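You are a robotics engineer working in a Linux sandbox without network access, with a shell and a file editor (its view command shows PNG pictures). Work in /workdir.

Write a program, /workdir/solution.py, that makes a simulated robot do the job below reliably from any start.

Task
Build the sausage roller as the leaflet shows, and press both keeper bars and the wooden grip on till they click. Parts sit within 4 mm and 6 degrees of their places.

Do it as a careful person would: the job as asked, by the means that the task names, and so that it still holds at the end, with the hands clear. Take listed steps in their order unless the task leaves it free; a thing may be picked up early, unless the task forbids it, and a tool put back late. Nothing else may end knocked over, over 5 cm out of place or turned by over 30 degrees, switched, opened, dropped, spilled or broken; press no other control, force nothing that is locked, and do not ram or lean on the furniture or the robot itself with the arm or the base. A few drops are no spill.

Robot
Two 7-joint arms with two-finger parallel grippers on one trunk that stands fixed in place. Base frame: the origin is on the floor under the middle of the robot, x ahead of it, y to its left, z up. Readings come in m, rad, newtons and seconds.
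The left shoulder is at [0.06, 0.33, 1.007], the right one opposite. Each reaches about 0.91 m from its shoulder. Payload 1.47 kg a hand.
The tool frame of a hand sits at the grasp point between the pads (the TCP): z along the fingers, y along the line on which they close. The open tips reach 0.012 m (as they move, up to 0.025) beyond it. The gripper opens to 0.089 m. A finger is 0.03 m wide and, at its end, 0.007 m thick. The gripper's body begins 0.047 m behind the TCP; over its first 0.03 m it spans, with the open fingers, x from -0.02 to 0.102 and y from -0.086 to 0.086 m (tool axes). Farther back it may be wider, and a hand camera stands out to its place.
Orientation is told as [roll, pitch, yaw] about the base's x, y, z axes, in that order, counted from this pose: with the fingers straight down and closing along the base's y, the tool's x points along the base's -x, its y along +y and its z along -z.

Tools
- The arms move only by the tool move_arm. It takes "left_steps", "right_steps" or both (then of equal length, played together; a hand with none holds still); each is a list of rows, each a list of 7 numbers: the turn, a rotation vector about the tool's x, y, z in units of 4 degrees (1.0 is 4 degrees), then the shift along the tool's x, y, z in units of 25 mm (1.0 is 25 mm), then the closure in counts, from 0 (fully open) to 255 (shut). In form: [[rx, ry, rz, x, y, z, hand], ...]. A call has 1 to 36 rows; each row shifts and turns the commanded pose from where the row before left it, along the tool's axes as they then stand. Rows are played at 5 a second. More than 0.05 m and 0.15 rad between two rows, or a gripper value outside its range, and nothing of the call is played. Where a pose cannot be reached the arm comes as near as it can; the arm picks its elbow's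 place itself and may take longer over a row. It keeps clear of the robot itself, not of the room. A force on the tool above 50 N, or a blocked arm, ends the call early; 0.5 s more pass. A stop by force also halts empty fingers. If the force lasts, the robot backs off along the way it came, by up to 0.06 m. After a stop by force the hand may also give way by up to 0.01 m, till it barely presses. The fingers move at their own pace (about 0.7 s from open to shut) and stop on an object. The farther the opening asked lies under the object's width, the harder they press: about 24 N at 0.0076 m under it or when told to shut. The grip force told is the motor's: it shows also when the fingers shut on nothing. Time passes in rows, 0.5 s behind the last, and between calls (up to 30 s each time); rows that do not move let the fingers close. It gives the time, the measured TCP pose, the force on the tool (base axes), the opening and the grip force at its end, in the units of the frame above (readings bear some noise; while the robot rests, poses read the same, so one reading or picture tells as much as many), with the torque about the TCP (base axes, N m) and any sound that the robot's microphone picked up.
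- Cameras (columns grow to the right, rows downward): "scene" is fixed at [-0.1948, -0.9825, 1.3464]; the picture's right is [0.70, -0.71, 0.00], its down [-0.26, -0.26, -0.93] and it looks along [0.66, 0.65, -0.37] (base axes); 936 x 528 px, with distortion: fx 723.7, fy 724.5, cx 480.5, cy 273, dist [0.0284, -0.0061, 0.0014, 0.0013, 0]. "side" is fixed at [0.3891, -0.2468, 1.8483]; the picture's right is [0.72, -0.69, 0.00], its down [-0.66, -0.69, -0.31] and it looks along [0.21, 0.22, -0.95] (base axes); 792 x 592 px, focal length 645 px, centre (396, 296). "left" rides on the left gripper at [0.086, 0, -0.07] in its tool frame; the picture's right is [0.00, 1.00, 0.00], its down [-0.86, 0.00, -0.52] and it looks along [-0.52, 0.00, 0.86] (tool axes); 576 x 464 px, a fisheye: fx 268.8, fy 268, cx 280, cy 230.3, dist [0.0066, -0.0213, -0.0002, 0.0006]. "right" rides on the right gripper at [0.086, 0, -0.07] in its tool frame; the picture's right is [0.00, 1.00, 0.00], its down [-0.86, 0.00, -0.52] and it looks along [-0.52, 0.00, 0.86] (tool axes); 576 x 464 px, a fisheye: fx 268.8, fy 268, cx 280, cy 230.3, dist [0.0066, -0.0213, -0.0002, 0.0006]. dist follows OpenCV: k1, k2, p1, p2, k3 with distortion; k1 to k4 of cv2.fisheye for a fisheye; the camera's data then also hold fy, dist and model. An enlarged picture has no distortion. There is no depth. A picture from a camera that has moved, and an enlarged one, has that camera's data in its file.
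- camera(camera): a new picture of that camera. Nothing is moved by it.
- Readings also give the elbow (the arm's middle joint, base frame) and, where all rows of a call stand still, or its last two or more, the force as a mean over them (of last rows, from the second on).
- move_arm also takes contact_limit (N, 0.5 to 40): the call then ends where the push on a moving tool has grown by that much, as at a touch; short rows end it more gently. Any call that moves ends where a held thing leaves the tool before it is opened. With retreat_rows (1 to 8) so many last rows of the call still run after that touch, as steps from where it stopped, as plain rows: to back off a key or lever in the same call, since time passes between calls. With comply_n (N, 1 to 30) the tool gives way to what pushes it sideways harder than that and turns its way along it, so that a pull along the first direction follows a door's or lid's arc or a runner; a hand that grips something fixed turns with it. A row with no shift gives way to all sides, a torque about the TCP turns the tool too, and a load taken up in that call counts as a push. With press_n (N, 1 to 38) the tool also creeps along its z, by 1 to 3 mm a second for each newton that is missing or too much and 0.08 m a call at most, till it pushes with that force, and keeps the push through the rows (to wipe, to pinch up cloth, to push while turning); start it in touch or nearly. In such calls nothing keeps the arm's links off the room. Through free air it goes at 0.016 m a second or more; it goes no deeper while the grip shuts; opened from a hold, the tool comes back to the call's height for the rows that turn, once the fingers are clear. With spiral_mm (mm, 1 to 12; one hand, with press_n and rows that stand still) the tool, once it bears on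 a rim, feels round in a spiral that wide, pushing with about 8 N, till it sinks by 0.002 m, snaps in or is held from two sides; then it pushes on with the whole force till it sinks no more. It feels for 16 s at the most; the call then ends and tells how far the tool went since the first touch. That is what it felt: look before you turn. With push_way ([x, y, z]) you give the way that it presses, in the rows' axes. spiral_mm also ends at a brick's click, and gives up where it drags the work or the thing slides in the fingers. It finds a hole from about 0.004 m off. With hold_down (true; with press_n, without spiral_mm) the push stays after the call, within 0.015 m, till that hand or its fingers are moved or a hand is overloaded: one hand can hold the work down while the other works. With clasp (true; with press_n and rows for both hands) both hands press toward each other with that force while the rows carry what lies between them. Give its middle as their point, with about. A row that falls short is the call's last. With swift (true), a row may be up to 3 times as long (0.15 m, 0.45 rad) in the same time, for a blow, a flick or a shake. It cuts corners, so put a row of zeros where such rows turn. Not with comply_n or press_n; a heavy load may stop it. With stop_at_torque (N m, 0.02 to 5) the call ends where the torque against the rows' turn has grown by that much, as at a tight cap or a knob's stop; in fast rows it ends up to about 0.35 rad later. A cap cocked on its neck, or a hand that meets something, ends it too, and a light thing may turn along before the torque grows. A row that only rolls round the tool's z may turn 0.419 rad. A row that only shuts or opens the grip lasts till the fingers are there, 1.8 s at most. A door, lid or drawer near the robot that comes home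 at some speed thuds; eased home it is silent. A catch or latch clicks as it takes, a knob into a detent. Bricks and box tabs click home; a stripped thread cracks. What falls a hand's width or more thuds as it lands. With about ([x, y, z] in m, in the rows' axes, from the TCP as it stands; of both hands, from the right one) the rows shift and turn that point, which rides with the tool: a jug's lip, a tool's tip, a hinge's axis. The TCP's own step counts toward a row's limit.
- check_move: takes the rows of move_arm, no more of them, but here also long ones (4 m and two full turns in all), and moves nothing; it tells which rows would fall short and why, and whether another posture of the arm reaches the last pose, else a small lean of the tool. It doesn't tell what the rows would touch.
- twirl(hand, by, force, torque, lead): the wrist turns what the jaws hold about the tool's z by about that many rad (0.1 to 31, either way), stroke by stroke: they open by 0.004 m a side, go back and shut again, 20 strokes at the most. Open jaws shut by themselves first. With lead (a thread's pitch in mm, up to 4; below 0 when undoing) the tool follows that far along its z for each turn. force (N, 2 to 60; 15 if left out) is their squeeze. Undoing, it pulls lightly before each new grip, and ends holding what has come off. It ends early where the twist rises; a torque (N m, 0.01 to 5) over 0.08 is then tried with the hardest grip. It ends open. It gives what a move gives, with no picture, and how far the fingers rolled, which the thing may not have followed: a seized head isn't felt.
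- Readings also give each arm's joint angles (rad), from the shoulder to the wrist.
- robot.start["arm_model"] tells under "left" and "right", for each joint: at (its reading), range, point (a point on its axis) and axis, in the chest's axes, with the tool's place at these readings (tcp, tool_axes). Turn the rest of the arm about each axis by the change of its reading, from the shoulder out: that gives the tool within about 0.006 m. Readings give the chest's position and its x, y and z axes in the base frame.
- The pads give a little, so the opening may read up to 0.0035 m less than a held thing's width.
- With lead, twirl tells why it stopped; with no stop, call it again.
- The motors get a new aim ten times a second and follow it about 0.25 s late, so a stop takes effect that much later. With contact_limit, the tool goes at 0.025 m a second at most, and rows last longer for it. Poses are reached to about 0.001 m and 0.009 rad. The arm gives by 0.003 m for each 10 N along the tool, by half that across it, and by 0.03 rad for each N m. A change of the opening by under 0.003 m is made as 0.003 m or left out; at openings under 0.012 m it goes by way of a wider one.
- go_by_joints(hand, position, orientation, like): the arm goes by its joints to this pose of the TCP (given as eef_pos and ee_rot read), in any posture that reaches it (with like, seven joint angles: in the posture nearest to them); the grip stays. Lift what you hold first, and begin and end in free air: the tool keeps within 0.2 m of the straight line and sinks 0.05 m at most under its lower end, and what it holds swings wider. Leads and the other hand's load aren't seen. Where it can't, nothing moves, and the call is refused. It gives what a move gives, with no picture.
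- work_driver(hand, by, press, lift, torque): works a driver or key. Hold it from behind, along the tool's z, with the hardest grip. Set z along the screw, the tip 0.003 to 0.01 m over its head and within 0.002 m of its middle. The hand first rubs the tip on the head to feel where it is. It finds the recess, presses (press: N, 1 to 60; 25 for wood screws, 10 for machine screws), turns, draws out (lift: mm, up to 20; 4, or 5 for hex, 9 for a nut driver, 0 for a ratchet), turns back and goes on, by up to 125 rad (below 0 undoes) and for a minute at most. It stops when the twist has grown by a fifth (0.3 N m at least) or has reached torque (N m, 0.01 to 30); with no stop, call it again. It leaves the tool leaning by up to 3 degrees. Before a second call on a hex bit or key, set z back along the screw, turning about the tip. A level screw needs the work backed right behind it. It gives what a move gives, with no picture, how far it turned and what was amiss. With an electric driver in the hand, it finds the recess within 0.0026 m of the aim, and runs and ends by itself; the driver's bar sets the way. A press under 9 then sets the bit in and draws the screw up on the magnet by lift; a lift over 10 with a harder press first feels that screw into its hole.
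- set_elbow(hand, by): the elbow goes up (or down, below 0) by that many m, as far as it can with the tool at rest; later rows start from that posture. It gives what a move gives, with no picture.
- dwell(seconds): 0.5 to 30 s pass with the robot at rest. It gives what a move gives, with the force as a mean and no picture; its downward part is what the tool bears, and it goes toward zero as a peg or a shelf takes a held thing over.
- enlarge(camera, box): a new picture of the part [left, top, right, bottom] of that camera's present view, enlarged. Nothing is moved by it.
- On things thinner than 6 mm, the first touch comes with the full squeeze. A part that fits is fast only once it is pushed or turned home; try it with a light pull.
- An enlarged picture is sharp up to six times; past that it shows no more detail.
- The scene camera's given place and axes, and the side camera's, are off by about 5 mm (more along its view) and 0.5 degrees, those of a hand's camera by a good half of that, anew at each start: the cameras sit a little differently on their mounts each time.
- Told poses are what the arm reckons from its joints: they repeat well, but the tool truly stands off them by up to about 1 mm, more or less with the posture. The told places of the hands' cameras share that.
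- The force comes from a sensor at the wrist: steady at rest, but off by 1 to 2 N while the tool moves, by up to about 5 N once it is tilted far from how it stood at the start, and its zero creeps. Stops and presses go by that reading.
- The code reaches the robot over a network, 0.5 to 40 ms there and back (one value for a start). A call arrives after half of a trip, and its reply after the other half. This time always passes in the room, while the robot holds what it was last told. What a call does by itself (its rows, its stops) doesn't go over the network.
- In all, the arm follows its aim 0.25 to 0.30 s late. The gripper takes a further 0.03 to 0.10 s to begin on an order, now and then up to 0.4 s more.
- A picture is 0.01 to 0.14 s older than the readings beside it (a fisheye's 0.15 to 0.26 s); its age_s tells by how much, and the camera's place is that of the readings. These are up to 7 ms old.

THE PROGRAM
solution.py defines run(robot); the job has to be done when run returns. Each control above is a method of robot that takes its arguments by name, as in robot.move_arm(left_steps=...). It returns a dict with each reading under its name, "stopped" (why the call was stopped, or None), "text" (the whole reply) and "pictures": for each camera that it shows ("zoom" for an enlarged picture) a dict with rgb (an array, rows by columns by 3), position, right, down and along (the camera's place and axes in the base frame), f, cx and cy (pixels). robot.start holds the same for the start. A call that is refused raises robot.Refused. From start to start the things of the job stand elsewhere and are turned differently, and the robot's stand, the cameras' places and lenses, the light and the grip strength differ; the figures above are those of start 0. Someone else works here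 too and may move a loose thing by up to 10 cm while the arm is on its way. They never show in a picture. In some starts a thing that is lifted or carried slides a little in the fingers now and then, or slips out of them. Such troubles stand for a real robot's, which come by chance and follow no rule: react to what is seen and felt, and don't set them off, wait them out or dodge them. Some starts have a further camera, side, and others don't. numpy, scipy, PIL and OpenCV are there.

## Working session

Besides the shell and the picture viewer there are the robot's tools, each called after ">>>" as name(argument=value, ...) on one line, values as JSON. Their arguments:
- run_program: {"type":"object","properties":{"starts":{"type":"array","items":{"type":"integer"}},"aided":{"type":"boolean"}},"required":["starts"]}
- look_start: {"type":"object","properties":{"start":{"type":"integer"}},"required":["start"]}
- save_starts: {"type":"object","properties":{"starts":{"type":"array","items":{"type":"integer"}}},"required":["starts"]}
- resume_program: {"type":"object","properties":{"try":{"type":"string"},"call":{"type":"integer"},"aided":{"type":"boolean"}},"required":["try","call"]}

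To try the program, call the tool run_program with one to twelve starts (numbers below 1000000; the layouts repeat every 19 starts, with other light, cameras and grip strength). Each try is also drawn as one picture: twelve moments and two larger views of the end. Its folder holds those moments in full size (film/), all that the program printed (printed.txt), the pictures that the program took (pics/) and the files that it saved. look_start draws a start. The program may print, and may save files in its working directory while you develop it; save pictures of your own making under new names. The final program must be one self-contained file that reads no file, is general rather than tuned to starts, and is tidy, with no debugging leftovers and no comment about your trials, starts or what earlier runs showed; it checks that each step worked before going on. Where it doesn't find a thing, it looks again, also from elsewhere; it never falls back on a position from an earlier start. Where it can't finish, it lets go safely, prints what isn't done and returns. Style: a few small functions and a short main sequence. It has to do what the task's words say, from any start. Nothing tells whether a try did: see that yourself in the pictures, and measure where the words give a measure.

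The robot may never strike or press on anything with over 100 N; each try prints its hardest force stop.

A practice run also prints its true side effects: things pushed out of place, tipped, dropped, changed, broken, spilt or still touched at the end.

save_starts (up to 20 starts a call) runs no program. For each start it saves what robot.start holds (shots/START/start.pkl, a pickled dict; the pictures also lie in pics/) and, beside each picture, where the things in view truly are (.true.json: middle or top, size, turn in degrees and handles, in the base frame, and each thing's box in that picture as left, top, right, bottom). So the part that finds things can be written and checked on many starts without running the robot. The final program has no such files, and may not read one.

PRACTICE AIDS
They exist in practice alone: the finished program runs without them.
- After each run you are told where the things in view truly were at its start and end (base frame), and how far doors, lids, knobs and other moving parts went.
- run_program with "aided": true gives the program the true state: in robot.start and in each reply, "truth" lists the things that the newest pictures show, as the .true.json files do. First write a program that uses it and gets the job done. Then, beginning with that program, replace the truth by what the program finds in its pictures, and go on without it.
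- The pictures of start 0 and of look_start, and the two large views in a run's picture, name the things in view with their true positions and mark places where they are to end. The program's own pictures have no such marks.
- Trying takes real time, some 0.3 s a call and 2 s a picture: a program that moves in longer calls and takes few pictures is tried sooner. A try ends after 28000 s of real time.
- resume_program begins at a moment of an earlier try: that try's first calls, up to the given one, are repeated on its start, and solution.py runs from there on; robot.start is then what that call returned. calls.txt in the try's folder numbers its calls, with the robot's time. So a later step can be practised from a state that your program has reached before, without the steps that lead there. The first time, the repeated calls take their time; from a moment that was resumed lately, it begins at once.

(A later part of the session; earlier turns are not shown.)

```bash
cd /workdir; cat src/a_geo.py src/b_see.py
```

```text
"""Builds the sausage roller. Lengths are in mm, angles in degrees, poses are 4 x 4 matrices."""
from collections import namedtuple
from contextlib import suppress
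from copy import copy
from functools import cache
from itertools import product
from operator import attrgetter

import cv2
import numpy as np
from numpy.linalg import inv, norm
from scipy.spatial.transform import Rotation

X, Y, Z = np.eye(3)
SIGNS = (-1, 1)
TABLE = 740


# Geometry

def turn(vector):
    return Rotation.from_rotvec(vector, degrees=True).as_matrix()


def pose(at=(0, 0, 0), axes=np.eye(3)):
    T = np.eye(4)
    T[:3, :3], T[:3, 3] = axes, at
    return T


def twist(step):
    """The pose of six numbers: a shift and a rotation vector."""
    return pose(step[:3], turn(step[3:]))


def untwist(T):
    return np.r_[T[:3, 3], Rotation.from_matrix(T[:3, :3]).as_rotvec(degrees=True)]


def spun(vector):
    return pose(axes=turn(vector))


def raised(T, height):
    return pose(height * Z) @ T


def carry(T, points):
    return np.asarray(points, float) @ T[:3, :3].T + T[:3, 3]


def wrap(angle):
    return (angle + 180) % 360 - 180


def bearing(vector):
    return np.degrees(np.arctan2(vector[1], vector[0]))


def heading(T):
    """Level axes that head the way of this pose."""
    return turn(bearing(T[:, 0]) * Z)


def spots(xs, ys):
    return list(product(xs, ys))


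def both(*values):
    return [k * value for value in values for k in SIGNS]


class Shape:
    """A rigid thing: its edges, and the boxes and cylinders that it fills. If it is matt, only its outline shows."""

    def __init__(self, matt=False):
        self.edges, self.cones, self.solids, self.matt = [], [], [], matt

    def line(self, a, b, count):
        a, b = np.array(a, float), np.array(b, float)
        along = np.linspace(0, 1, 2 * count + 1)[1::2, None]
        self.edges.append(np.c_[a + along * (b - a), np.tile((b - a) / norm(b - a), (count, 1))])

    def ring(self, centre, axis, radius, count):
        u, v = np.roll(axis, 1), np.roll(axis, 2)
        angle = np.linspace(0, 2 * np.pi, count, endpoint=False)[:, None]
        self.edges.append(np.c_[centre + radius * (np.cos(angle) * u + np.sin(angle) * v),
                                np.cos(angle) * v - np.sin(angle) * u])

    def solid(self, low, high, axis=None):
        low, high = np.array(low, float), np.array(high, float)
        self.solids.append(((low + high) / 2, abs(high - low) / 2, axis))

    def lathe(self, origin, axis, profile, count):
        """A turned body; the profile lists places along the axis with their radii."""
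        for (s0, r0), (s1, r1) in zip(profile, profile[1:]):
            for k in np.linspace(0, 1, 2 * count + 1)[1::2]:
                self.cones.append([*(origin + (s0 + k * (s1 - s0)) * axis), *axis, r0 + k * (r1 - r0),
                                   (r1 - r0) / (s1 - s0)])
            across = min(r0, r1) * (1 - abs(axis))
            self.solid(origin + s0 * axis - across, origin + s1 * axis + across, axis)

    def outline(self, eye):
        """The edge points that face the eye, silhouettes of round parts included, and their directions."""
        rows = list(self.edges)
        if self.cones:
            centre, axis, radius, slope = np.split(np.array(self.cones), [3, 6, 7], axis=1)
            height = ((eye - centre) * axis).sum(1, keepdims=True)
            out = eye - centre - height * axis
            far = norm(out, axis=1, keepdims=True) + 1e-9
            cos = (radius + slope * height) / far
            for side in (-1, 1):
                ray = (cos * out + side * np.sqrt(np.maximum(1 - cos ** 2, 0)) * np.cross(axis, out)) / far
                rows.append(np.c_[centre + radius * ray, axis + slope * ray][abs(cos[:, 0]) < 1])
        rows = np.vstack(rows)
        rows = rows[~self.hides(eye, rows[:, :3] + 0.3 * self.matt * (rows[:, :3] - eye), -0.15)]
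        return rows[:, :3], rows[:, 3:]

    def hides(self, eye, points, margin):
        """Which of the points lie behind one of the solids."""
        hidden = np.zeros(len(points), bool)
        ray = eye - points + 1e-9
        for centre, half, axis in self.solids:
            start, half = points - centre, half + margin
            ends = np.sort([(-half - start) / ray, (half - start) / ray], axis=0)
            enter, leave = ends[0].max(1), ends[1].min(1)
            if axis is not None:
                flat = 1 - abs(axis)
                a, b, c = ray ** 2 @ flat, start * ray @ flat, start ** 2 @ flat - (half * flat).max() ** 2
                root = np.sqrt(np.maximum(b * b - a * c, 0))
                enter, leave = np.maximum(enter, (-b - root) / a), np.minimum(leave, (-b + root) / a)
            hidden |= np.maximum(enter, 0) < np.minimum(leave, 1)
        return hidden

    def distance(self, points, nearest):
        """How near the nearest of the points comes to the solids, or the given distance if none is nearer."""
        for centre, half, axis in self.solids:
            near = points[(abs(points - centre) < half + nearest).all(1)] - centre
            out = abs(near) - half
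            if axis is not None:
                flat = 1 - abs(axis)
                out = np.c_[out @ abs(axis), norm(near * flat, axis=1) - (half * flat).max()]
            nearest = (norm(np.maximum(out, 0), axis=1) + np.minimum(out.max(1), 0)).min(initial=nearest)
        return nearest


# The things of the kit. A part's x runs along its length; the frame's x points to its tab.

def frame_shape():
    s = Shape()
    for i in SIGNS:
        s.solid([i * 69, -128, 0], [i * 95, 128, 4])
        s.solid([-69, i * 100, 0], [69, i * 128, 4])
        for z in (0, 4):
            s.line([i * 69, -100, z], [i * 69, 100, z], 24)
            s.line([-69, i * 100, z], [69, i * 100, z], 20)
            s.line([-95, i * 128, z], [95, i * 128, z], 20)
            s.line([95, i * 16, z], [146, i * 16, z], 12)
            s.line([146, 0, z], [146, i * 16, z], 5)
            for j in SIGNS:
                s.line([i * 95, j * 20, z], [i * 95, j * 128, z], 12)
    for x, j in product((-82, 82), SIGNS):
        s.solid([x - 6.4, j * 110, 4], [x + 6.4, j * 126, 44])
        s.lathe(np.array([x, j * 118, 0]), Z, [(44, 3), (53, 3)], 4)
        s.ring([x, j * 118, 54], Z, 2, 8)
        for y in (110, 126):
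            s.line([x - 6.4, j * y, 44], [x + 6.4, j * y, 44], 5)
        for k in SIGNS:
            s.solid([x + k * 2.35, j * 100, 4], [x + k * 6.4, j * 110, 42])
            s.line([x + k * 6.4, j * 100, 44], [x + k * 6.4, j * 126, 44], 10)
            s.line([x + k * 3.8, j * 100, 44], [x + k * 3.8, j * 110, 44], 4)
            for y in (100, 126):
                s.line([x + k * 6.4, j * y, 4], [x + k * 6.4, j * y, 44], 8)
    s.solid([95, -16, 0], [146, 16, 4])
    s.lathe(130 * X, Z, [(4, 4.9), (27, 4.9)], 6)
    s.ring([130, 0, 28], Z, 3.9, 12)
    return s


def rail_shape():
    s = Shape()
    s.solid([-109.5, -2, -20], [109.5, 2, 8])
    ends = [-109.5, *(40 * notch + k * 6.5 for notch in range(-2, 3) for k in SIGNS), 109.5]
    for a, b in zip(ends[::2], ends[1::2]):
        s.solid([a, -2, 8], [b, 2, 20])
        for k, x in zip(SIGNS, (a, b)):
            s.line([a, 2 * k, 20], [b, 2 * k, 20], 6)
            s.line([x, -1.5, 20], [x, 1.5, 20], 4)
    for notch, k in product(range(-80, 81, 40), SIGNS):
        s.line([notch - 3.5, 2 * k, 8], [notch + 3.5, 2 * k, 8], 2)
        s.line([notch + 3.5 * k, -1.5, 17], [notch + 3.5 * k, 1.5, 17], 2)
        for j in SIGNS:
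            s.line([notch + 3.5 * k, 2 * j, 8], [notch + 3.5 * k, 2 * j, 17], 2)
    for k in SIGNS:
        s.line([-109.5, 2 * k, -20], [109.5, 2 * k, -20], 12)
        for j in SIGNS:
            s.line([109.5 * j, 2 * k, -20], [109.5 * j, 2 * k, 20], 6)
    return s


def bar_shape():
    """With its bevelled edges the bar looks a little smaller than it is."""
    s = Shape(matt=True)
    s.solid([-125.6, -6.9, -6.9], [125.6, 6.9, 6.9])
    for k, side in product(SIGNS, both(6.9)):
        s.line([-125, 6.9 * k, side], [125, 6.9 * k, side], 25)
        s.line([125.6 * k, -6, side], [125.6 * k, 6, side], 8)
        s.line([125.6 * k, side, -6], [125.6 * k, side, 6], 8)
    return s


def holes_shape():
    """The sides of the two holes in a bar's top."""
    s = Shape()
    for x, y in spots(both(118), both(3.6)):
        s.line([x - 1.5, y, 7], [x + 1.5, y, 7], 8)
    return s


def roller_shape():
    s = Shape()
    s.lathe(0 * X, X, [(-72, 11), (72, 11)], 12)
    for k in SIGNS:
        s.lathe(0 * X, k * X, [(73, 5.5), (78, 5.5)], 5)
        s.lathe(0 * X, k * X, [(79, 3), (90, 3)], 8)
        for along, radius, count in ((73, 10, 24), (78.8, 4.7, 12), (91, 2.2, 8)):
            s.ring(k * along * X, X, radius, count)
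    return s


def grip_shape():
    s = Shape()
    s.lathe(0 * X, X, [(-33, 12), (-21, 12), (-9, 12), (2, 12.9), (13, 14.1), (20, 14.3), (29, 13.2), (33, 5.7)], 5)
    s.ring(-33 * X, X, 12, 32)
    s.ring(29 * X, X, 13.2, 24)
    return s


def tray_shape(half_width, blocks=()):
    s = Shape()
    s.solid([-140, -half_width, 0], [140, half_width, 4])
    for x, y in blocks:
        s.solid([x - 2, y - 6, 4], [x + 2, y + 6, 12])
    for k in SIGNS:
        s.solid([140 * k, -half_width, 0], [137 * k, half_width, 14])
        s.solid([-140, half_width * k, 0], [140, (half_width - 3) * k, 14])
        for inset, z in ((0, 0), (0, 14), (3, 14)):
            x, y = 140 - inset, half_width - inset
            s.line([x * k, -y, z], [x * k, y, z], 20)
            s.line([-x, y * k, z], [x, y * k, z], 20)
    return s


def box_shape(*half):
    s = Shape()
    s.solid(np.negative(half), half)
    return s


def tip_of(width):
    """How far the finger tips reach past the TCP at this opening."""
    return 24.5 - 12.5 * (max(width - 30, 0) / 59) ** 1.5


def hand_shape(width, camera=True, margin=0):
    """The gripper at this opening, in the tool's axes."""
    s, tip = Shape(), tip_of(width)
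    for k in SIGNS:
        for half, thick, back, front in ((16, 7, 42, 0), (9, 13, 60, 10), (18, 36, 75, 40)):
            s.solid([-half, k * width / 2, tip - back], [half, k * (width / 2 + thick), tip - front])
    s.solid([-30, -50, -150], [30, 50, -44])
    s.solid([-60, -25, -125], [-30, 25, -80])
    if camera:
        s.solid([30, -18, -105], [108, 18, -65])
    s.solids = [(centre, half + margin, axis) for centre, half, axis in s.solids]
    return s


SHAPES = {"frame": frame_shape(), "rail": rail_shape(), "bar": bar_shape(), "roller": roller_shape(),
          "grip": grip_shape(), "holes": holes_shape(), "rail tray": tray_shape(130),
          "roller tray": tray_shape(115, spots(range(-117, 118, 26), both(56)))}
HALF_LENGTH = {"frame": 146, "rail": 109.5, "bar": 126, "roller": 91, "grip": 33}
# How far a part's body reaches from its middle: along, and at the least and most across.
BODY = {"rail": (105, 2, 20), "bar": (108, 7, 10), "roller": (68, 11, 11), "grip": (25, 12, 14)}
UPRIGHT = turn(-90 * Y)
SEATS = [
    *(("rail", pose([82 * k, 0, 24], turn(90 * Z))) for k in SIGNS),
    *(("roller", pose([0, y, 35])) for y in range(-80, 81, 40)),
    *(("bar", pose([82 * k, 0, 51], turn(90 * Z))) for k in SIGNS),
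    ("grip", pose([130, 0, 37], UPRIGHT)),
]


def ends(kind):
    return np.outer(SIGNS, X) * HALF_LENGTH[kind]


class Thing:
    """A thing at a pose, with how far it may be off and how well pictures bore that out."""

    def __init__(self, kind, T, doubt=None, score=1.0, shape=None):
        self.kind, self.T, self.doubt, self.score, self.shape = kind, T, doubt, score, shape or SHAPES[kind]

    def ends(self):
        return carry(self.T, ends(self.kind))

    def core(self):
        return carry(self.T, np.outer(np.linspace(-1, 1, 61), BODY[self.kind][0] * X))

    def distance(self, points, at_most=10):
        return self.shape.distance(carry(inv(self.T), points), at_most)


def overlaps(part, things, gap=-2.5):
    margin = max(BODY[part.kind][1] + gap, 1)
    return any(thing.distance(part.core(), margin) < margin for thing in things)


def clashes(part, things, gap=-2.5):
    """Whether a part cannot be where it seems to be; the grip may, for it goes over a peg."""
    return part.kind != "grip" and overlaps(part, things, gap)


def sunk(part):
    """How deep a part seems to reach into the table."""
    return TABLE + BODY[part.kind][1] - part.core()[:, 2].min()


# Seeing

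def peaks_of(rows):
    return rows * (rows >= cv2.dilate(rows, np.ones((1, 3))))


class View:
    """A picture, its camera's pose and the things that may stand in the way."""

    def __init__(self, picture, mount=np.eye(4), screens=()):
        self.data, self.screens = picture, list(screens)
        axes = np.array([picture["right"], picture["down"], picture["along"]]).T
        self.T = pose(1000 * np.array(picture["position"]), Rotation.from_matrix(axes).as_matrix()) @ mount
        self.image = cv2.GaussianBlur(picture["rgb"].astype(np.float32) + 20, (0, 0), 0.8)

    def behind(self, things):
        """The same view with more things in the way."""
        view = copy(self)
        view.screens = self.screens + [(thing.shape, thing.T) for thing in things]
        return view

    def pixels(self, points):
        x, y, z = np.moveaxis(carry(inv(self.T), points), -1, 0)
        lens = self.data
        if lens.get("model") == "fisheye":
            off = np.hypot(x, y) + 1e-9
            angle = np.arctan2(off, z)
            scale = angle * np.polyval([*lens["dist"][::-1], 1], np.minimum(angle, 1.3) ** 2) / off
        else:
            scale = 1 / np.maximum(z, 1e-3)
        return np.stack([lens["cx"] + lens["f"] * scale * x, lens["cy"] + lens.get("fy", lens["f"]) * scale * y], -1)

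    def inside(self, uv):
        lens, (height, width) = self.data, self.image.shape[:2]
        ok = (uv.min(-1) > 3) & (uv[..., 0] < width - 4) & (uv[..., 1] < height - 4)
        if lens.get("model") == "fisheye":
            ok &= norm(uv - [lens["cx"], lens["cy"]], axis=-1) < 1.03 * lens["f"]
        return ok

    def sample(self, uv):
        return cv2.remap(self.image, uv.astype(np.float32), None, cv2.INTER_LINEAR, borderMode=cv2.BORDER_REPLICATE)

    def edges(self, shape, T):
        """The shape's edge points in sight, their normals in the picture and their pixels per mm."""
        eye = self.T[:3, 3]
        points, ways = shape.outline(carry(inv(T), eye))
        points, ways = carry(T, points), ways @ T[:3, :3].T
        uv = self.pixels(points)
        along = self.pixels(points + ways) - uv
        scale = norm(self.pixels(points + self.T[:3, 0]) - uv, axis=1)
        ok = self.inside(uv) & (norm(along, axis=1) > 0.25 * scale)
        for screen, at in self.screens:
            ok[ok] = ~screen.hides(carry(inv(at), eye), carry(inv(at), points[ok]), 0.3)
        return points[ok], along[ok, ::-1] * [1, -1] / norm(along[ok], axis=1, keepdims=True), scale[ok]

    def flanks(self, points, normal, reach, count):
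        """The colours just before and behind so many steps along each point's normal, reach pixels to either side."""
        across = self.pixels(points)[:, None] + np.linspace(-reach, reach, count).T[..., None] * normal[:, None]
        side = (normal[:, ::-1] * [1, -1])[:, None]
        gap = np.maximum(2 * reach / count, 0.75)[:, None, None] * normal[:, None]
        return [sum(self.sample(across + k * side + j * gap) for k in (-2, 0, 2)) for j in SIGNS]

    def offsets(self, points, normal, reach):
        """For each point the way to the likeliest edge along its normal, and how clear that edge is."""
        before, behind = self.flanks(points, normal, reach, 25)
        contrast = norm((behind - before) / before.mean(1, keepdims=True), axis=2)
        peaks, steps, each = peaks_of(contrast), np.linspace(-1, 1, 25), np.arange(len(points))
        best = (peaks * np.exp(-2 * steps ** 2))[:, 1:-1].argmax(1) + 1
        low, top, high = (contrast[each, best + k] for k in (-1, 0, 1))
        way = steps[best] + np.clip((low - high) / np.minimum(low - 2 * top + high, -1e-6), -1, 1) / 24
        return way * reach, (np.minimum(peaks[each, best] / 0.08, 1) * (1 - way ** 2)) ** 2

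    def leverage(self, T, points, normal):
        """How far the points move along their normals for each of the six numbers of a twist of T."""
        slopes = ((self.pixels(points + np.eye(3)[:, None]) - self.pixels(points)) * normal).sum(2).T @ T[:3, :3]
        return np.c_[slopes, np.radians(np.cross(carry(inv(T), points), slopes))]


LYING = (3, 3, 0.3, 0.1, 0.1, 2.5)
FREE = (3, 3, 3, 2, 2, 2)
PERCHED = (3, 3, 4, 8, 4, 2)
SCORE = attrgetter("score")
GUESSES = np.random.default_rng(0).normal(size=(3000, 6))


def spread_of(kind, spread):
    """The short grip may be turned further than the long parts; the square bar settles on one of its faces."""
    return np.r_[1, 1, 1, {"grip": (3, 3, 3), "bar": (0.3, 1, 1)}.get(kind, (1, 1, 1))] * spread


def vote(views, shape, T, basis, spread):
    """Of many twists about the basis, the one that lays most of the shape's edges on edges of the pictures."""
    levers, evidence = [np.zeros((1, 6))], [np.zeros((1, 91), "f")]
    for view in views:
        points, normal, scale = view.edges(shape, T)
        if len(points):
            peaks = peaks_of(norm(np.log(np.divide(*view.flanks(points, normal, 15 * scale, 91))), axis=2))
            evidence.append(peaks / (peaks + 0.1))
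            levers.append(3 * view.leverage(basis, points, normal) / scale[:, None] * spread)
    levers, evidence, best = np.vstack(levers), np.vstack(evidence), np.zeros((60, 6))
    for width, blur in ((1.3, 5), (0.3, 3), (0.1, 3)):
        guesses = np.repeat(best, len(GUESSES) // len(best), 0) + width * GUESSES
        widened = cv2.blur(cv2.dilate(evidence, np.ones((1, 3))), (blur, 1))
        votes = np.take_along_axis(widened, np.clip(45.5 + levers @ guesses.T, 0, 90).astype(int), 1).sum(0)
        best = guesses[np.argsort(0.5 * (guesses ** 2).sum(1) - votes)[:len(best)]]
    return best[0] * spread


def fit(views, kind, T, spread=LYING, axes=np.eye(3), reach=2.5, mount_spread=None):
    """Lay a thing's edges on the pictures' edges, straying from T by about spread along and about the axes.

    Gives the thing, scored by the share of its edges that were found. With mount_spread the camera is taken
    to stray on its mount too, and the views are corrected for that.
    """
    shape, basis, cameras = SHAPES[kind], pose(T[:3, 3], axes), [view.T for view in views]
    sigma = np.r_[spread_of(kind, spread), mount_spread or 6 * [1e-4]]
    x, trust = np.zeros(12), sigma ** -2
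    for share in () if mount_spread else (1, 0.6, 0.3):
        at = basis @ twist(x[:6])
        x[:6] += vote(views, shape, at @ inv(basis) @ T, at, share * sigma[:6])
    for within in np.geomspace(reach, 0.7, 6):
        at = basis @ twist(x[:6])
        normal_matrix, pull, found = np.diag(trust), -trust * x, [np.zeros(5)]
        for view in views:
            points, normal, scale = view.edges(shape, at @ inv(basis) @ T)
            if len(points):
                offset, clear = view.offsets(points, normal, np.maximum(within * scale, 2))
                rows = np.c_[view.leverage(at, points, normal), -view.leverage(view.T, points, normal)]
                weight = clear / ((0.4 * scale) ** 2 + 1)
                normal_matrix += weight * rows.T @ rows
                pull += weight * offset @ rows
                found.append(clear)
        x += np.linalg.solve(normal_matrix, pull)
        for view, camera in zip(views, cameras):
            view.T = camera @ twist(x[6:])
    return Thing(kind, basis @ twist(x[:6]) @ inv(basis) @ T, spread, np.concatenate(found).mean())


# The ways a thing may rest: its kind, its pose over the support, and the heights at which its outline shows.
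RESTS = [
    ("frame", pose(), (2, 6)),
    ("rail tray", pose(), (12, 16)),
    ("roller tray", pose(), (12, 16)),
    ("rail", pose(20 * Z), (38, 42)),
    ("rail", pose(2 * Z, turn(90 * X)), (2, 5)),
    ("rail", pose(14 * Z, turn(50 * X)), (0, 30)),
    ("bar", pose(7 * Z), (12, 16)),
    ("roller", pose(11 * Z), (2, 20)),
    ("grip", pose(13.3 * Z, turn(-3 * Y)), (4, 22)),
    ("grip", pose(33 * Z, UPRIGHT), (48, 66)),
]
CELL = 1.5


def marks_of(kind, rest):
    """What tells a part beside its outline: paints, each with spots that show it (1) or that do not (-1)."""
    half = 7 + 23 * abs(rest[0, 0])
    return {"roller": [(1, spots(range(-66, 67, 12), [0]), "gleam"), (-1, spots(both(100), both(0, 4)), "gleam"),
                       (1, spots(both(76), both(1.5)), "dark"), (-1, spots(both(76), both(15)), "dark")],
            "bar": [(1, spots(range(-110, 111, 20), both(3)), "black")],
            "grip": [(1, spots(np.linspace(-half, half, 7), both(7)), "red"),
                     (-1, spots(both(half + 12), both(0, 19)), "red")]}.get(kind, [])


def paints(image):
    """How much each cell of a top view shows each paint, and an edge in each of 16 directions; in per cent."""
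    white = np.median(image[image[..., 2] >= np.percentile(image[..., 2], 75)], axis=0)
    red, green, blue = np.moveaxis(image - white, 2, 0)
    bright = image[..., 2] - cv2.medianBlur(np.uint8(40 * image[..., 2]), 25) / 40
    dark = cv2.medianBlur(np.uint8(40 * image[..., 0]), 71) / 40 - image[..., 0]
    maps = {"gleam": cv2.dilate(bright, np.ones((5, 5))) / 0.3, "dark": dark / 0.5,
            "black": np.minimum(dark / 0.4, (0.22 + blue - green) / 0.12),
            "red": np.minimum(red - green - 0.14, red - 2 * green + blue - 0.02) / 0.08}
    maps = {name: np.clip(paint, 0, 1) for name, paint in maps.items()}
    slope = cv2.Sobel(image, -1, 0, 1) + 1j * cv2.Sobel(image, -1, 1, 0)
    grain = -(slope ** 2).sum(2) / ((abs(slope) ** 2).sum(2) + 0.06)
    maps |= {k: (grain * np.exp(-2j * np.pi * k / 16)).real for k in range(16)}
    return {name: np.int16(100 * paint) for name, paint in maps.items()}


def search(view, kind, rest, heights, floor):
    """The likeliest poses of a thing that rests so on a floor, in the stretch of table under a view, with scores."""
    points, ways = SHAPES[kind].outline(carry(inv(rest), [0.1, 0.1, 900]))
    points, ways = carry(rest, points), ways @ rest[:3, :3].T
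    shown = (points[:, 2] > heights[0]) & (points[:, 2] < heights[1]) & (abs(ways[:, 2]) < 0.7)
    groups = [(1, points[shown, :2], np.arctan2(ways[shown, 1], ways[shown, 0])), *marks_of(kind, rest)]
    full = 100 * sum(weight > 0 for weight, _, _ in groups)
    rim, size = int(max(norm(group, axis=1).max() for _, group, _ in groups) / CELL) + 2, 308
    steps = CELL * (np.arange(size + 2 * rim) - size // 2 - rim)
    ground = np.stack(np.meshgrid(710 + steps, view.T[1, 3] + steps, floor + np.mean(heights), indexing="ij"), -1)
    uv = view.pixels(ground[:, :, 0])
    maps = {name: paint * view.inside(uv) for name, paint in paints(np.log(view.sample(uv))).items()}
    best, yaws = np.zeros((size, size), "f"), np.zeros((size, size))
    for yaw in np.arange(0, 360 if kind in ("frame", "rail", "grip") else 180, 90 / rim):
        score = np.zeros_like(best)
        for weight, group, paint in groups:
            cells = np.rint(rim + np.array(group) @ turn(yaw * Z)[:2, :2].T / CELL).astype(int)
            names = [paint] * len(cells) if isinstance(paint, str) else np.rint(16 * (paint / np.pi + yaw / 180)) % 16
            total = sum(maps[name][i:i + size, j:j + size] for name, (i, j) in zip(names, cells))
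            score += np.float32(weight / len(cells) / full) * total
        yaws[score > best] = yaw
        best = np.maximum(best, score)
    found = []
    while len(found) < 10:
        i, j = np.unravel_index(best.argmax(), best.shape)
        found.append((best[i, j], pose([*ground[i + rim, j + rim, 0, :2], floor], turn(yaws[i, j] * Z)) @ rest))
        cv2.ellipse(best, (j, i), (rim // 2, 8), 90 - yaws[i, j], 0, 360, 0, -1)
    return found


STARTS = np.array([6 * [0], 6 * [1], [1, -1, -1, 1, -1, -1], [-1, 1, -1, -1, 1, -1], [-1, -1, 1, -1, -1, 1]])


def refit(views, kind, T, spread):
    """The best of several fits from starts round about T; a rail or grip may also lie the other way round."""
    basis = pose(T[:3, 3], heading(T))
    yaws = (0, 180) if kind == "grip" or kind == "rail" and T[2, 2] < 0.95 else (0,)
    starts = [basis @ twist(step) @ spun(yaw * Z) @ inv(basis) @ T
              for step, yaw in product(STARTS * spread_of(kind, spread), yaws)]
    return max((fit(views, kind, start, spread, heading(T)) for start in starts), key=SCORE)


def look_alikes(part, eye):
    """Poses that look much the same from the eye: with one end nearer and the other farther, or a rail rolled."""
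    for share in (0, *both(0.04, 0.1)):
        rays = (part.ends() - eye) * [[1 - share], [1 + share]]
        rays *= 2 * HALF_LENGTH[part.kind] / norm(rays[1] - rays[0])
        swing = Rotation.align_vectors([rays[1] - rays[0]], [part.T[:3, 0]])[0].as_matrix()
        yield pose(eye + rays.mean(0), swing @ part.T[:3, :3])
    if part.kind == "rail":
        yield from (part.T @ spun(roll * X) for roll in both(30))


def evidence(views, part):
    """How well the views bear a part out: its edges along and across both have to show, and most of it."""
    clear, across = [0], [False]
    for view in views:
        points, normal, scale = view.edges(part.shape, part.T)
        if len(points):
            clear += [*view.offsets(points, normal, np.maximum(0.7 * scale, 2))[1]]
            across += [*(abs(view.leverage(part.T, points, normal)[:, 0]) > 0.5 * scale)]
    shares = (np.bincount(across, clear, 2) + np.mean(clear)) / (np.bincount(across, minlength=2) + 1)
    whole = len(part.shape.outline(carry(inv(part.T), views[0].T[:3, 3]))[0])
    return np.sqrt(shares.prod()) * min(len(clear) / whole + 0.45, 1)


def by_holes(views, T, before):
    """A bar's pose put right by its holes: they tell its top from its sides, and its ends from other edges."""
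    T = max((T @ spun(roll * X) for roll in range(0, 360, 90)), key=lambda T: T[:3, 2] @ (views[0].T - T)[:3, 3])
    holes = max((fit(views, "holes", T @ pose(along * X), 6 * [0.1], reach=1) for along in np.arange(-12, 13, 1.5)),
                key=SCORE)
    if holes.score > 0.38:
        T = fit(views, "bar", holes.T, (1, 0.3, 0.05, 0.1, 0.02, 0.3), T[:3, :3]).T
    rolls = (0, 180) if holes.score > 0.38 else both(90)
    return max((T @ spun(roll * X) for roll in rolls), key=lambda T: T[:3, 2] @ before[:3, 2])


def locate(views, part, things):
    """A loose part as these views show it, whether it lies flat or on one of the things."""
    kind, eye = part.kind, views[0].T[:3, 3]
    seen = perched = refit(views, kind, part.T, part.doubt)
    for _ in range(2):
        perched = max((fit(views, kind, T, PERCHED, heading(T)) for T in look_alikes(perched, eye)), key=SCORE)
        perched = max(perched, refit(views, kind, perched.T, PERCHED), key=SCORE)
    if kind != "frame" and sunk(perched) < max(sunk(seen), 3):
        margin = (0.15 if kind in ("bar", "grip") else 0.06) * (part.doubt != PERCHED and not clashes(seen, things))
        seen = perched if perched.score > seen.score + margin else seen
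    seen.score = evidence(views, seen)
    if kind == "bar" and part.doubt != FREE:
        seen.T = by_holes(views, seen.T, part.T)
        seen.score = max(seen.score, evidence(views, seen))
    return seen
```

```bash
cd /workdir; cat src/c_arm.py src/d_plan.py
```

```text
# The arms

DOWN = np.diag([-1.0, 1.0, -1.0])
CAMERA = pose([86, 0, -70], np.array([[0, 1, 0], [-0.8559, 0, -0.5171], [-0.5171, 0, 0.8559]]).T)
LONGEST = 643
READY = np.radians([0, 0, 0, 130, 0, 30, 0]).tolist()


class Trouble(Exception):
    """A step did not work."""


class NewPlan(Trouble):
    """A closer look has shown that a step has to be planned again."""


def pointing(roll, pitch, yaw):
    """The tool's axes for an orientation as the robot tells it."""
    return Rotation.from_euler("xyz", [roll, pitch, yaw], degrees=True).as_matrix() @ DOWN


def angles_of(T):
    return Rotation.from_matrix(T[:3, :3] @ DOWN).as_euler("xyz", degrees=True)


def camera_over(spot, height, yaw, pitch=25):
    """The tool pose that puts the hand's camera at this height over a spot of the table."""
    axes = pointing(0, pitch, yaw)
    return pose([*spot, TABLE + height] - axes @ CAMERA[:3, 3], axes)


class Arm:
    def __init__(self, robot, side):
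        self.robot, self.side = robot, side
        model = robot.start["arm_model"][side]
        self.shoulder = 1000 * (np.array(robot.start["chest position"]) + model["point"][0])
        self.outward, self.twist_sign = np.sign(self.shoulder[1]), np.sign(model["axis"][6][2])
        self.home = camera_over([620, 350 * self.outward], 340, 180)
        self.closure, self.mount, self.calibrated, self.clicked = 0, np.eye(4), False, False
        self.kind = self.grasp = self.held = self.origin = None
        self.note(robot.start)
        self.aim = self.T

    def note(self, reply):
        def read(name):
            return np.array(reply[f"{self.side}_{name}"])
        self.T = pose(1000 * read("eef_pos"), pointing(*np.degrees(read("ee_rot"))))
        self.width, self.force = 1000 * read("grip_width"), read("force")
        self.joints = np.degrees(read("joint angles"))

    def stretch(self, T):
        """How far from the shoulder the wrist has to stand for this tool pose."""
        way = self.shoulder - T[..., :3, 3] + 247 * T[..., :3, 2]
        along = (way * T[..., :3, 2]).sum(-1)
        return np.hypot(along, np.sqrt((way ** 2).sum(-1) - along ** 2) - 76)

    def drawn_in(self, T):
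        while self.stretch(T) > LONGEST + 4:
            T = pose(0.002 * (self.shoulder - T[:3, 3]) * [1, 1, 0]) @ T
        return T

    def twist_for(self, T):
        """The last joint's angle for this tool pose; 0 has the camera on the far side."""
        return wrap(bearing(T[..., :3, 0].T) - bearing((T[..., :3, 3] - self.shoulder).T))

    def effort(self, T):
        """How awkward these tool poses are; infinite where the arm does not reach."""
        stretch, twist_angle, fingers = self.stretch(T), self.twist_for(T), T[..., :3, 2]
        out = (T[..., :3, 3] - self.shoulder)[..., :2]
        outward = (fingers[..., :2] * out).sum(-1) / norm(out, axis=-1)
        ok = (stretch < LONGEST) & (abs(twist_angle) < 150) & (fingers[..., 2] < -0.5) & (outward > -0.3)
        cost = np.maximum(stretch - 620, 0) / 20 + (twist_angle / 110) ** 2 + 6 * abs(T[..., 2, 1])
        return np.where(ok, cost + 5 * np.maximum(-T[..., 2, 0], 0), np.inf)

    def play(self, poses, rest=0, **options):
        """Run through the poses, then rest for some rows. Gives the reason if the arm stopped early."""
        poses = [self.aim, *poses]
        steps = [untwist(inv(a) @ b) for a, b in zip(poses, poses[1:])] + rest * [np.zeros(6)]
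        rows = [np.r_[step[3:] / 4, step[:3] / 25, self.closure].round(6).tolist() for step in steps]
        for first in range(0, len(rows), 36):
            reply = self.robot.move_arm(**{f"{self.side}_steps": rows[first:first + 36]}, **options)
            self.note(reply)
            self.clicked |= any(word in str(reply.get("heard")) for word in ("snap", "click"))
            if reply["stopped"]:
                break
        self.aim = self.T if reply["stopped"] else poses[-1] @ twist(untwist(inv(poses[-1]) @ self.T) / 2)
        return reply["stopped"]

    def move(self, *targets, step=35, **options):
        """Go through the targets in straight lines, drawn in where the arm is too short."""
        poses, here, twist_angle = [], self.aim, self.twist_sign * self.joints[6]
        for target in targets:
            a, b = angles_of(here), angles_of(target)
            swing = bearing(target[:3, 3] - self.shoulder) - bearing(here[:3, 3] - self.shoulder)
            about = self.twist_for(target) - twist_angle + swing
            change = np.r_[b[:2] - a[:2], about + wrap(b[2] - a[2] - about)]
            way = target[:3, 3] - here[:3, 3]
            count = int(max(norm(way) / step, abs(change).sum() / 7.5)) + 1
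            for k in np.arange(1, count + 1) / count:
                T = pose(here[:3, 3] + k * way, pointing(*(a + k * change)))
                poses.append(self.drawn_in(T) if k < 1 else T)
            here, twist_angle = target, self.twist_for(target)
        return self.play(poses, **options)

    def go(self, *targets, **options):
        """A move that has to arrive."""
        stopped = self.move(*targets, **options)
        if not stopped and norm((self.T - targets[-1])[:3, 3]) > 3:
            self.play([], rest=2)
            self.aim = self.T
            stopped = self.move(targets[-1], step=10, rest=3, contact_limit=8)
        if stopped or norm((self.T - targets[-1])[:3, 3]) > 5:
            raise Trouble(f"the {self.side} arm did not arrive ({stopped})")

    def settle(self, target, points, within=0.7):
        """Go to a pose and trim it till these points of the held thing stand plumb with their places."""
        for attempt in range(6):
            self.go(target, step=10, rest=2, contact_limit=8)
            if norm((carry(self.T, points) - carry(target, points))[:, :2], axis=1).max() < within + 0.1 * attempt:
                break

    def travel(self, target, height, **options):
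        """Go to a pose by way of at least this height over the table."""
        level = max(TABLE + height, min(self.aim[2, 3], target[2, 3]))
        corners = [self.drawn_in(raised(T, level - T[2, 3])) for T in (self.aim, target) if T[2, 3] < level - 1]
        self.go(*corners, target, **options)

    def park(self):
        """Go home with open fingers, and unwind the shoulder there."""
        def away():
            return norm(untwist(inv(self.home) @ self.T)) > 5
        if away():
            self.go(self.drawn_in(raised(self.aim, max(TABLE + 150 - self.aim[2, 3], 0))))
            self.open_to(89.9)
            with suppress(Trouble):
                self.go(self.home, rest=3)
        if away() or abs(self.joints[2]) > 40:
            self.note(self.robot.go_by_joints(hand=self.side, position=(self.home[:3, 3] / 1000).tolist(),
                                              orientation=np.radians(angles_of(self.home)).tolist(), like=READY))
            self.aim = self.T
            self.go(self.home, rest=3)

    def open_to(self, width):
        self.closure = float(np.clip((89.9 - width) / 0.352, 0, 255))

    def holds(self):
        return self.width > 89.9 - 0.352 * self.closure + 1.5

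    def grip(self, width):
        self.open_to(width)
        return self.play([], rest=2)

    def look(self, screens=(), around=None, size=None):
        """A picture of the hand's camera: whole, or enlarged to size mm round a point."""
        if around is None:
            picture = self.robot.camera(camera=self.side)["pictures"][self.side]
        else:
            lens = View(self.robot.start["pictures"][self.side])
            lens.T = self.T @ CAMERA @ self.mount
            half = lens.data["f"] * np.arctan(size / 2 / norm(around - lens.T[:3, 3]))
            limit = np.array(lens.image.shape[1::-1])
            middle = np.clip(lens.pixels(around), half, limit - half)
            box = np.clip([middle - half, middle + half], 0, limit).ravel().tolist()
            picture = self.robot.enlarge(camera=self.side, box=box)["pictures"]["zoom"]
        return View(picture, self.mount, [(hand_shape(self.width, camera=False), self.T)]).behind(screens)


# Choosing grasps

@cache
def hand_points(width):
    """Points that fill the gripper and its camera."""
    points = []
    for centre, half, _ in hand_shape(width).solids:
        gap = 4 if half.min() < 8 else 9
        points += product(*(np.linspace(c - h, c + h, int(2 * h / gap) + 2) for c, h in zip(centre, half)))
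    return np.array(points)


def clearance(T, width, things):
    """How near the hand, so placed and opened, comes to the table or one of the things."""
    points = carry(T, hand_points(width))
    low = points[points[:, 2] < TABLE + 110]
    distances = [thing.distance(points if thing.kind == "hand" else low)
                 for thing in things if norm((thing.T - T)[:3, 3]) < 330]
    return min([points[:, 2].min() - TABLE, *distances])


# The holds on each thing: a cost, the side from which the hand comes, the width between the pads, and where
# along the thing, how deep and at what lean the pads may take it; the first of each is liked best.
# The depth is that of the pads' foremost corner past the thing's middle.
HOLDS = {
    "rail": [(0, pose(), 4, (0, *both(15, 30, 45, 60, 75)), (10, 6), (20, 10, 0, 30, 40)),
             *((0, spun(roll * X), 40, (0, *both(20, 40, 55, 70, 85)), (0.8,), (0, 10, 20)) for roll in both(90))],
    "bar": [(0, spun(roll * X), 14, (0, *both(20, 40, 60, 80)), (3.5, 1), (25, 15, 35, 0)) for roll in (0, 90, 180)],
    "roller": [(0, pose(), 22, (0, *both(20, 40)), (7, 5, 3, 1.5), (0, 10, 20, 30)),
               (20, pose(), 22, (0,), (0, -1.5, -3), (0,))],
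    "grip": [(0, pose(), 24, (-17, -22), (9, 6, 3), (0, 15, 30)),
             (0, spun(90 * Y), 28.5, (0,), (-9,), (0, 10, 20, 30)),
             (5, spun(90 * Z), 66, (0, *both(6)), (7,), (0, 15))],
    "frame": [(0, pose([130, 0, 16], turn(yaw * Z)), 9.8, (0,), (8,), (0, 15, 30)) for yaw in (0, 45, 90, 135)],
}


def shows_end(grasp):
    """Whether the camera sees the far end of a bar held so; nothing else tells where along it the fingers are."""
    _, down, along = carry(inv(grasp @ CAMERA), ends("bar")).T
    return (down > -along).all()


@cache
def grasps(kind, roll=0):
    """The ways to hold a thing: a cost, the tool's pose in the thing's axes and the width between the pads.

    A rail that leans, rolled by so much, may also be taken from straight above by its upper and lower edges.
    """
    ways, (width, height) = [], abs(turn(roll * X)[1:, 1:]) @ [4, 40]
    leaning = [(3, spun(-roll * X), width, (0, *both(25, 50, 75)), (height / 2 - 1.2, height / 2 - 2.5), (0, 10))]
    for base, side, width, alongs, depths, leans in HOLDS[kind] + leaning * (5 < abs(abs(roll) - 90) < 40):
        for along, depth, lean, end in product(alongs, depths, leans, (0, 180)):
            T = pose([0, 0, 16 * np.sin(np.radians(lean)) - depth], pointing(0, lean, 180)) @ pose(-tip_of(width) * Z)
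            cost = abs((along - alongs[0]) / 22) ** 1.6 + (depths[0] - depth) ** 2 / 5 + abs(lean - leans[0]) / 15
            T = side @ pose(along * X) @ spun(end * Z) @ T
            ways.append((base + cost + 3 * (kind == "bar" and not shows_end(T)), T, width))
    return sorted(ways, key=lambda way: way[0])


@cache
def likenesses(kind):
    """The turns of a thing that make no difference."""
    rolls = range(0, 360, 5) if kind in ("roller", "grip") else [0]
    yaws = [0] if kind in ("grip", "frame") else [0, 180]
    return np.array([spun(yaw * Z) @ spun(roll * X) for yaw, roll in product(yaws, rolls)])


def stance(poses, efforts, width, things, gaps, limit):
    """The cheapest of these tool poses at a part that has room: its cost, the pose and the opening."""
    best = limit, None, None
    for index in np.argsort(efforts)[:12]:
        T = poses[index]
        if efforts[index] >= best[0]:
            break
        if (shut := clearance(T, width, things)) > 1:
            for gap in gaps:
                room = min(gap, shut, clearance(T, width + 2 * gap, things))
                cost = efforts[index] + max(4 - room, 0) ** 2 / 2
                if room > 1 and cost < best[0] and clearance(T @ pose(-15 * Z), width + 2 * gap, things) > 1:
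                    best = cost, T, width + 2 * gap
                if room == min(gap, shut):
                    break
    return best


Transfer = namedtuple("Transfer", "cost arm goal take opening give release width waiting")


def plan_transfer(arms, part, goal, things, holding=(), waiting=(), limit=20, ways=None):
    """The cheapest way to bring a part to a goal in one grasp, clear of a hand that holds it or waits for it."""
    best, roll = None, round(bearing(part.T[2, [2, 1]])) if part.kind == "rail" else 0
    for (cost, grasp, width), arm in product(ways or grasps(part.kind, roll), arms):
        if cost >= limit:
            break
        takes, gives = (T @ likenesses(part.kind) @ grasp for T in (part.T, goal))
        taking, giving = arm.effort(takes), arm.effort(gives)
        take = stance(takes, taking, width, [*things, *holding], (8, 5, 2.5), limit - cost - giving.min())
        if take[1] is not None:
            give = stance(gives, giving, width, [*things, *waiting], (4, 2.5), limit - cost - take[0])
            if give[1] is not None:
                best = Transfer(cost + take[0] + give[0], arm, goal, *take[1:], *give[1:], width, waiting)
                limit = best.cost - 0.3
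    return best


def meetings(part, taker, goal):
    """Poses in the air at which a hand may take a part over: lengthwise to it, or with the goal's top toward it."""
    top_up = UPRIGHT if part.kind == "grip" else turn(-90 * taker.outward * round(goal[2, 1]) * X)
    for x, share, axes in product((640, 580), (1, 0), (turn(90 * Z), turn(-45 * taker.outward * X))):
        yield pose([x, share * np.clip(part.T[1, 3], -200, 200), TABLE + 110], axes @ top_up)


def plan_hand_over(giver, taker, part, goal, things):
    """The giver's transfer in a cheap pair of transfers by way of a meeting."""
    best, limit = None, 35
    for meeting in meetings(part, taker, goal):
        alone = limit > 10 and plan_transfer([giver], part, meeting, things)
        for way in grasps(part.kind) if alone else ():
            second = plan_transfer([taker], Thing(part.kind, meeting), goal, things, ways=[way],
                                   limit=min(limit - alone.cost, 20))
            if second:
                waiting = [Thing("hand", second.take, shape=hand_shape(second.width + 20, margin=6))]
                if first := plan_transfer([giver], part, meeting, things, waiting=waiting, limit=limit - second.cost):
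                    best, limit = first, first.cost + second.cost - 1
    return best


def plan_route(arms, part, goal, things):
    """The first transfer on a part's way: straight to the goal, or to where the other hand takes it over."""
    plan = plan_transfer(arms, part, goal, things)
    for giver, taker in (arms, arms[::-1]):
        if not plan and plan_transfer([giver], part, part.T, things):
            plan = plan_hand_over(giver, taker, part, goal, things)
    return plan
```

```bash
cd /workdir; cat src/e_find.py
```

```text
# Finding things

PARTS = ("rail", "roller", "bar", "grip")
# The scores from which a thing is worth a closer look, and from which it is surely there.
LIKELY = {"frame": 0.35, "rail tray": 0.6, "roller tray": 0.6, "rail": 0.38, "bar": 0.5, "roller": 0.45, "grip": 0.5}
SURE = {"frame": 0.6, "rail": 0.62, "bar": 0.82, "roller": 0.57, "grip": 0.6}
LIFTS = (10, 20, 30, 40, 50)


class Bench:
    """What is known of the things on the table."""

    def __init__(self, robot):
        self.arms = [Arm(robot, "left"), Arm(robot, "right")]
        self.frame, self.surveys, self.surveyed, self.drawn_near = None, 0, False, False
        self.trays, self.loose, self.filled, self.snags, self.doubted = [], [], [], [], []

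    def seated(self, seat):
        return Thing(SEATS[seat][0], self.frame.T @ SEATS[seat][1])

    def built(self):
        return [self.frame, *map(self.seated, self.filled)]

    def things(self, but=None):
        return [thing for thing in self.built() + self.trays + self.loose + self.snags if thing is not but]

    def hands(self, but):
        return [Thing("hand", arm.T, shape=hand_shape(arm.width)) for arm in self.arms if arm is not but]

    def missing(self, *kinds):
        return [seat for seat, (kind, _) in enumerate(SEATS) if kind in kinds and seat not in self.filled]

    def due(self):
        """The kind of part that the leaflet asks for next."""
        return SEATS[self.missing(*PARTS)[0]][0]

    def sure(self, *kinds):
        return [part for part in self.loose if part.kind in kinds and part.score > SURE[part.kind]]

    def lacks(self, kind):
        return len(self.sure(kind)) < len(self.missing(kind))

    def support(self, spot):
        """The height of the table or tray floor at a spot."""
        return TABLE + 4 * any(tray.distance(np.array([[spot[0], spot[1], TABLE + 2]])) < 0 for tray in self.trays)

    def add(self, part):
        """Note a part that was seen; of those that exclude each other, or are too many, the surest stay."""
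        for seat in self.missing("rail", "roller"):
            if part.kind == SEATS[seat][0] and part.score > SURE[part.kind] and apart(part, self.seated(seat)) < 4:
                return self.filled.append(seat)
        part.score -= 0.03 * (part.doubt == PERCHED) + 0.07 * sum(apart(part, other) < 12 for other in self.doubted)
        parts, self.loose = sorted([*self.loose, part], key=lambda part: SURE[part.kind] - part.score), []
        for part in parts:
            room = sum(other.kind == part.kind for other in self.loose) < len(self.missing(part.kind))
            if room and not clashes(part, self.built() + self.loose):
                self.loose.append(part)


def apart(a, b, view=None):
    """How far the ends of two parts of a kind lie from each other, in space or in a view's pixels."""
    p, q = (view.pixels(part.ends()) if view else part.ends() for part in (a, b))
    return min(norm(p - q[::k], axis=1).max() for k in SIGNS) if a.kind == b.kind else np.inf


def rests_on(part, things):
    """Whether both halves of a part lie low or on one of the things, and neither in the table."""
    reach, core = BODY[part.kind][2] + 4, part.core()
    borne = [half[:, 2].min() < TABLE + 22 + reach or any(thing.distance(half, reach) < reach for thing in things)
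             for half in (core[:26], core[-26:])]
    return (all(borne) or part.kind == "grip") and sunk(part) < 5


def detect(bench, view, kind, lifts=(0,)):
    """What looks like a thing of this kind on the table under a view, or so high above it; the surest first."""
    found, eye = [], view.T[:3, 3]
    for (_, rest, heights), lift in product([rest for rest in RESTS if rest[0] == kind], lifts):
        for score, T in search(view, kind, rest, heights, TABLE + 2 + lift):
            if score > LIKELY[kind]:
                rise = 0 if lift else (bench.support(T[:, 3]) if kind in PARTS else TABLE) - TABLE - 2
                T = pose(rise * (eye - T[:3, 3]) / (eye - T[:3, 3])[2]) @ T
                found.append(fit([view], kind, T, PERCHED if lift else LYING, heading(T)))
                found[-1].score = (found[-1].score + score) / 2
    return sorted((thing for thing in found if thing.score > LIKELY[kind]), key=SCORE, reverse=True)


def scan(bench, arm, T, kinds, lifts):
    """Look over the table from a tool pose for the parts that are lacking, at each through a closer picture."""
    arm.travel(T, 150, rest=3)
    view = arm.look(bench.built())
    for kind in filter(bench.lacks, kinds):
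        tried = []
        for part in detect(bench, view, kind, lifts):
            known = bench.built() + bench.sure(*PARTS)
            if bench.lacks(kind) and len(tried) < 4 + len(bench.missing(kind)) and not clashes(part, known, -6):
                if all(apart(part, other, view) > 9 for other in known + tried):
                    tried.append(part)
                    closer = arm.look(known, part.T[:3, 3], 2.2 * HALF_LENGTH[kind] + 40)
                    part = locate([closer], part, known + bench.trays + bench.snags)
                    if part.score > SURE[kind] - 0.15 and rests_on(part, bench.things()):
                        bench.add(part)


def over_middle(arm):
    return camera_over([600, 20 * arm.outward], 320, 180 - 30 * arm.outward)


def level(T):
    return pose([*T[:2, 3], TABLE], heading(T))


def find_frame(bench, arm):
    """Look for the frame from over the middle of the table, then from each side."""
    for shift in (0, 150, -120):
        arm.travel(pose(shift * arm.outward * Y) @ over_middle(arm), 150, rest=3)
        view = arm.look()
        frames = []
        for frame in detect(bench, view, "frame")[:3] + [bench.frame] * bool(bench.frame):
            screened = view.behind(Thing(SEATS[seat][0], frame.T @ SEATS[seat][1]) for seat in bench.filled)
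            frames.append(refit([screened], "frame", level(frame.T), LYING if arm.calibrated else FREE))
        frame = max(frames, key=SCORE, default=None)
        if frame and frame.score > 0.55:
            bench.frame = Thing("frame", level(frame.T), LYING)
            return view
    raise Trouble("the frame was not found")


def calibrate(bench, arm):
    """Find how the hand's camera sits on its mount, from four different views of the frame."""
    views = [arm.look(), find_frame(bench, arm)]
    for yaw in (-120, 60):
        spot = bench.frame.T[:2, 3] + [-50, 40 * arm.outward]
        arm.go(pose([min(spot[0], 630), spot[1], TABLE + 190], pointing(0, 0, 180 + yaw * arm.outward)), rest=3)
        views.append(arm.look())
    arm.park()
    told = views[0].T
    for reach in (14, 14, 8, 4):
        frame = fit(views, "frame", bench.frame.T, (9, 9, 0.01, 0.01, 0.01, 3), reach=reach,
                    mount_spread=(3, 3, 4, 0.3, 0.3, 0.3))
        bench.frame.T = frame.T
    if frame.score < 0.6:
        raise Trouble(f"the {arm.side} camera could not be calibrated")
    arm.mount, arm.calibrated = inv(told) @ views[0].T, True


def find_trays(bench):
    """One tray stands on each side; which is which shows by their sizes."""
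    views = [arm.look() for arm in bench.arms]
    sides = [[tray for kind in ("rail tray", "roller tray") for tray in detect(bench, view, kind)] for view in views]
    pairs = [pair for pair in product(*sides) if pair[0].kind != pair[1].kind]
    bench.trays = list(max(pairs, key=lambda pair: pair[0].score + pair[1].score, default=bench.trays))


def review_rollers(bench, arm):
    """Till a bar keeps them down, a falling part may knock rollers out of their notches."""
    for seat in bench.filled[:]:
        if SEATS[seat][0] == "roller" and len(bench.missing("bar")) == 2:
            roller = bench.seated(seat)
            view = arm.look(bench.built()[:3], roller.T[:3, 3], 230)
            if evidence([view], fit([view], "roller", roller.T, 6 * [0.6])) < 0.5:
                bench.filled.remove(seat)


def survey(bench):
    """Find the frame, the trays and the loose parts afresh, and hunt for those that are due if any are lacking."""
    left, right = bench.arms
    for arm in bench.arms:
        if not arm.calibrated:
            calibrate(bench, arm)
    find_trays(bench)
    find_frame(bench, left)
    review_rollers(bench, left)
    bench.loose, due = [], [bench.due()]
    first = [(left, left.home), (right, right.home), (left, over_middle(left))]
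    others = [(right, pose([60, -80, 0]) @ over_middle(right)), (left, pose([60, 130, 0]) @ over_middle(left)),
              *((arm, pose([40, 180 * arm.outward, 0]) @ arm.home) for arm in bench.arms)]
    others = [(arm, pose(50 * turn(137 * bench.surveys * Z) @ X) @ T) for arm, T in others]
    for places, kinds, lifts in ((first, PARTS, [0]), (first[::-1], due, LIFTS), (others, due, [0, *LIFTS])):
        for arm, T in places:
            if any(map(bench.lacks, kinds)):
                bench.arms[arm is left].park()
                scan(bench, arm, arm.drawn_in(T), kinds, lifts)
    if not bench.snags:
        bench.snags = [Thing("holder", rail.T @ pose([x, 0, -11]), shape=box_shape(6, 6, 9))
                       for rail in bench.sure("rail") for x in both(71) if rail.T[2, 2] > 0.95]
    for arm in bench.arms:
        arm.park()
    bench.surveys, bench.surveyed = bench.surveys + 1, True
```

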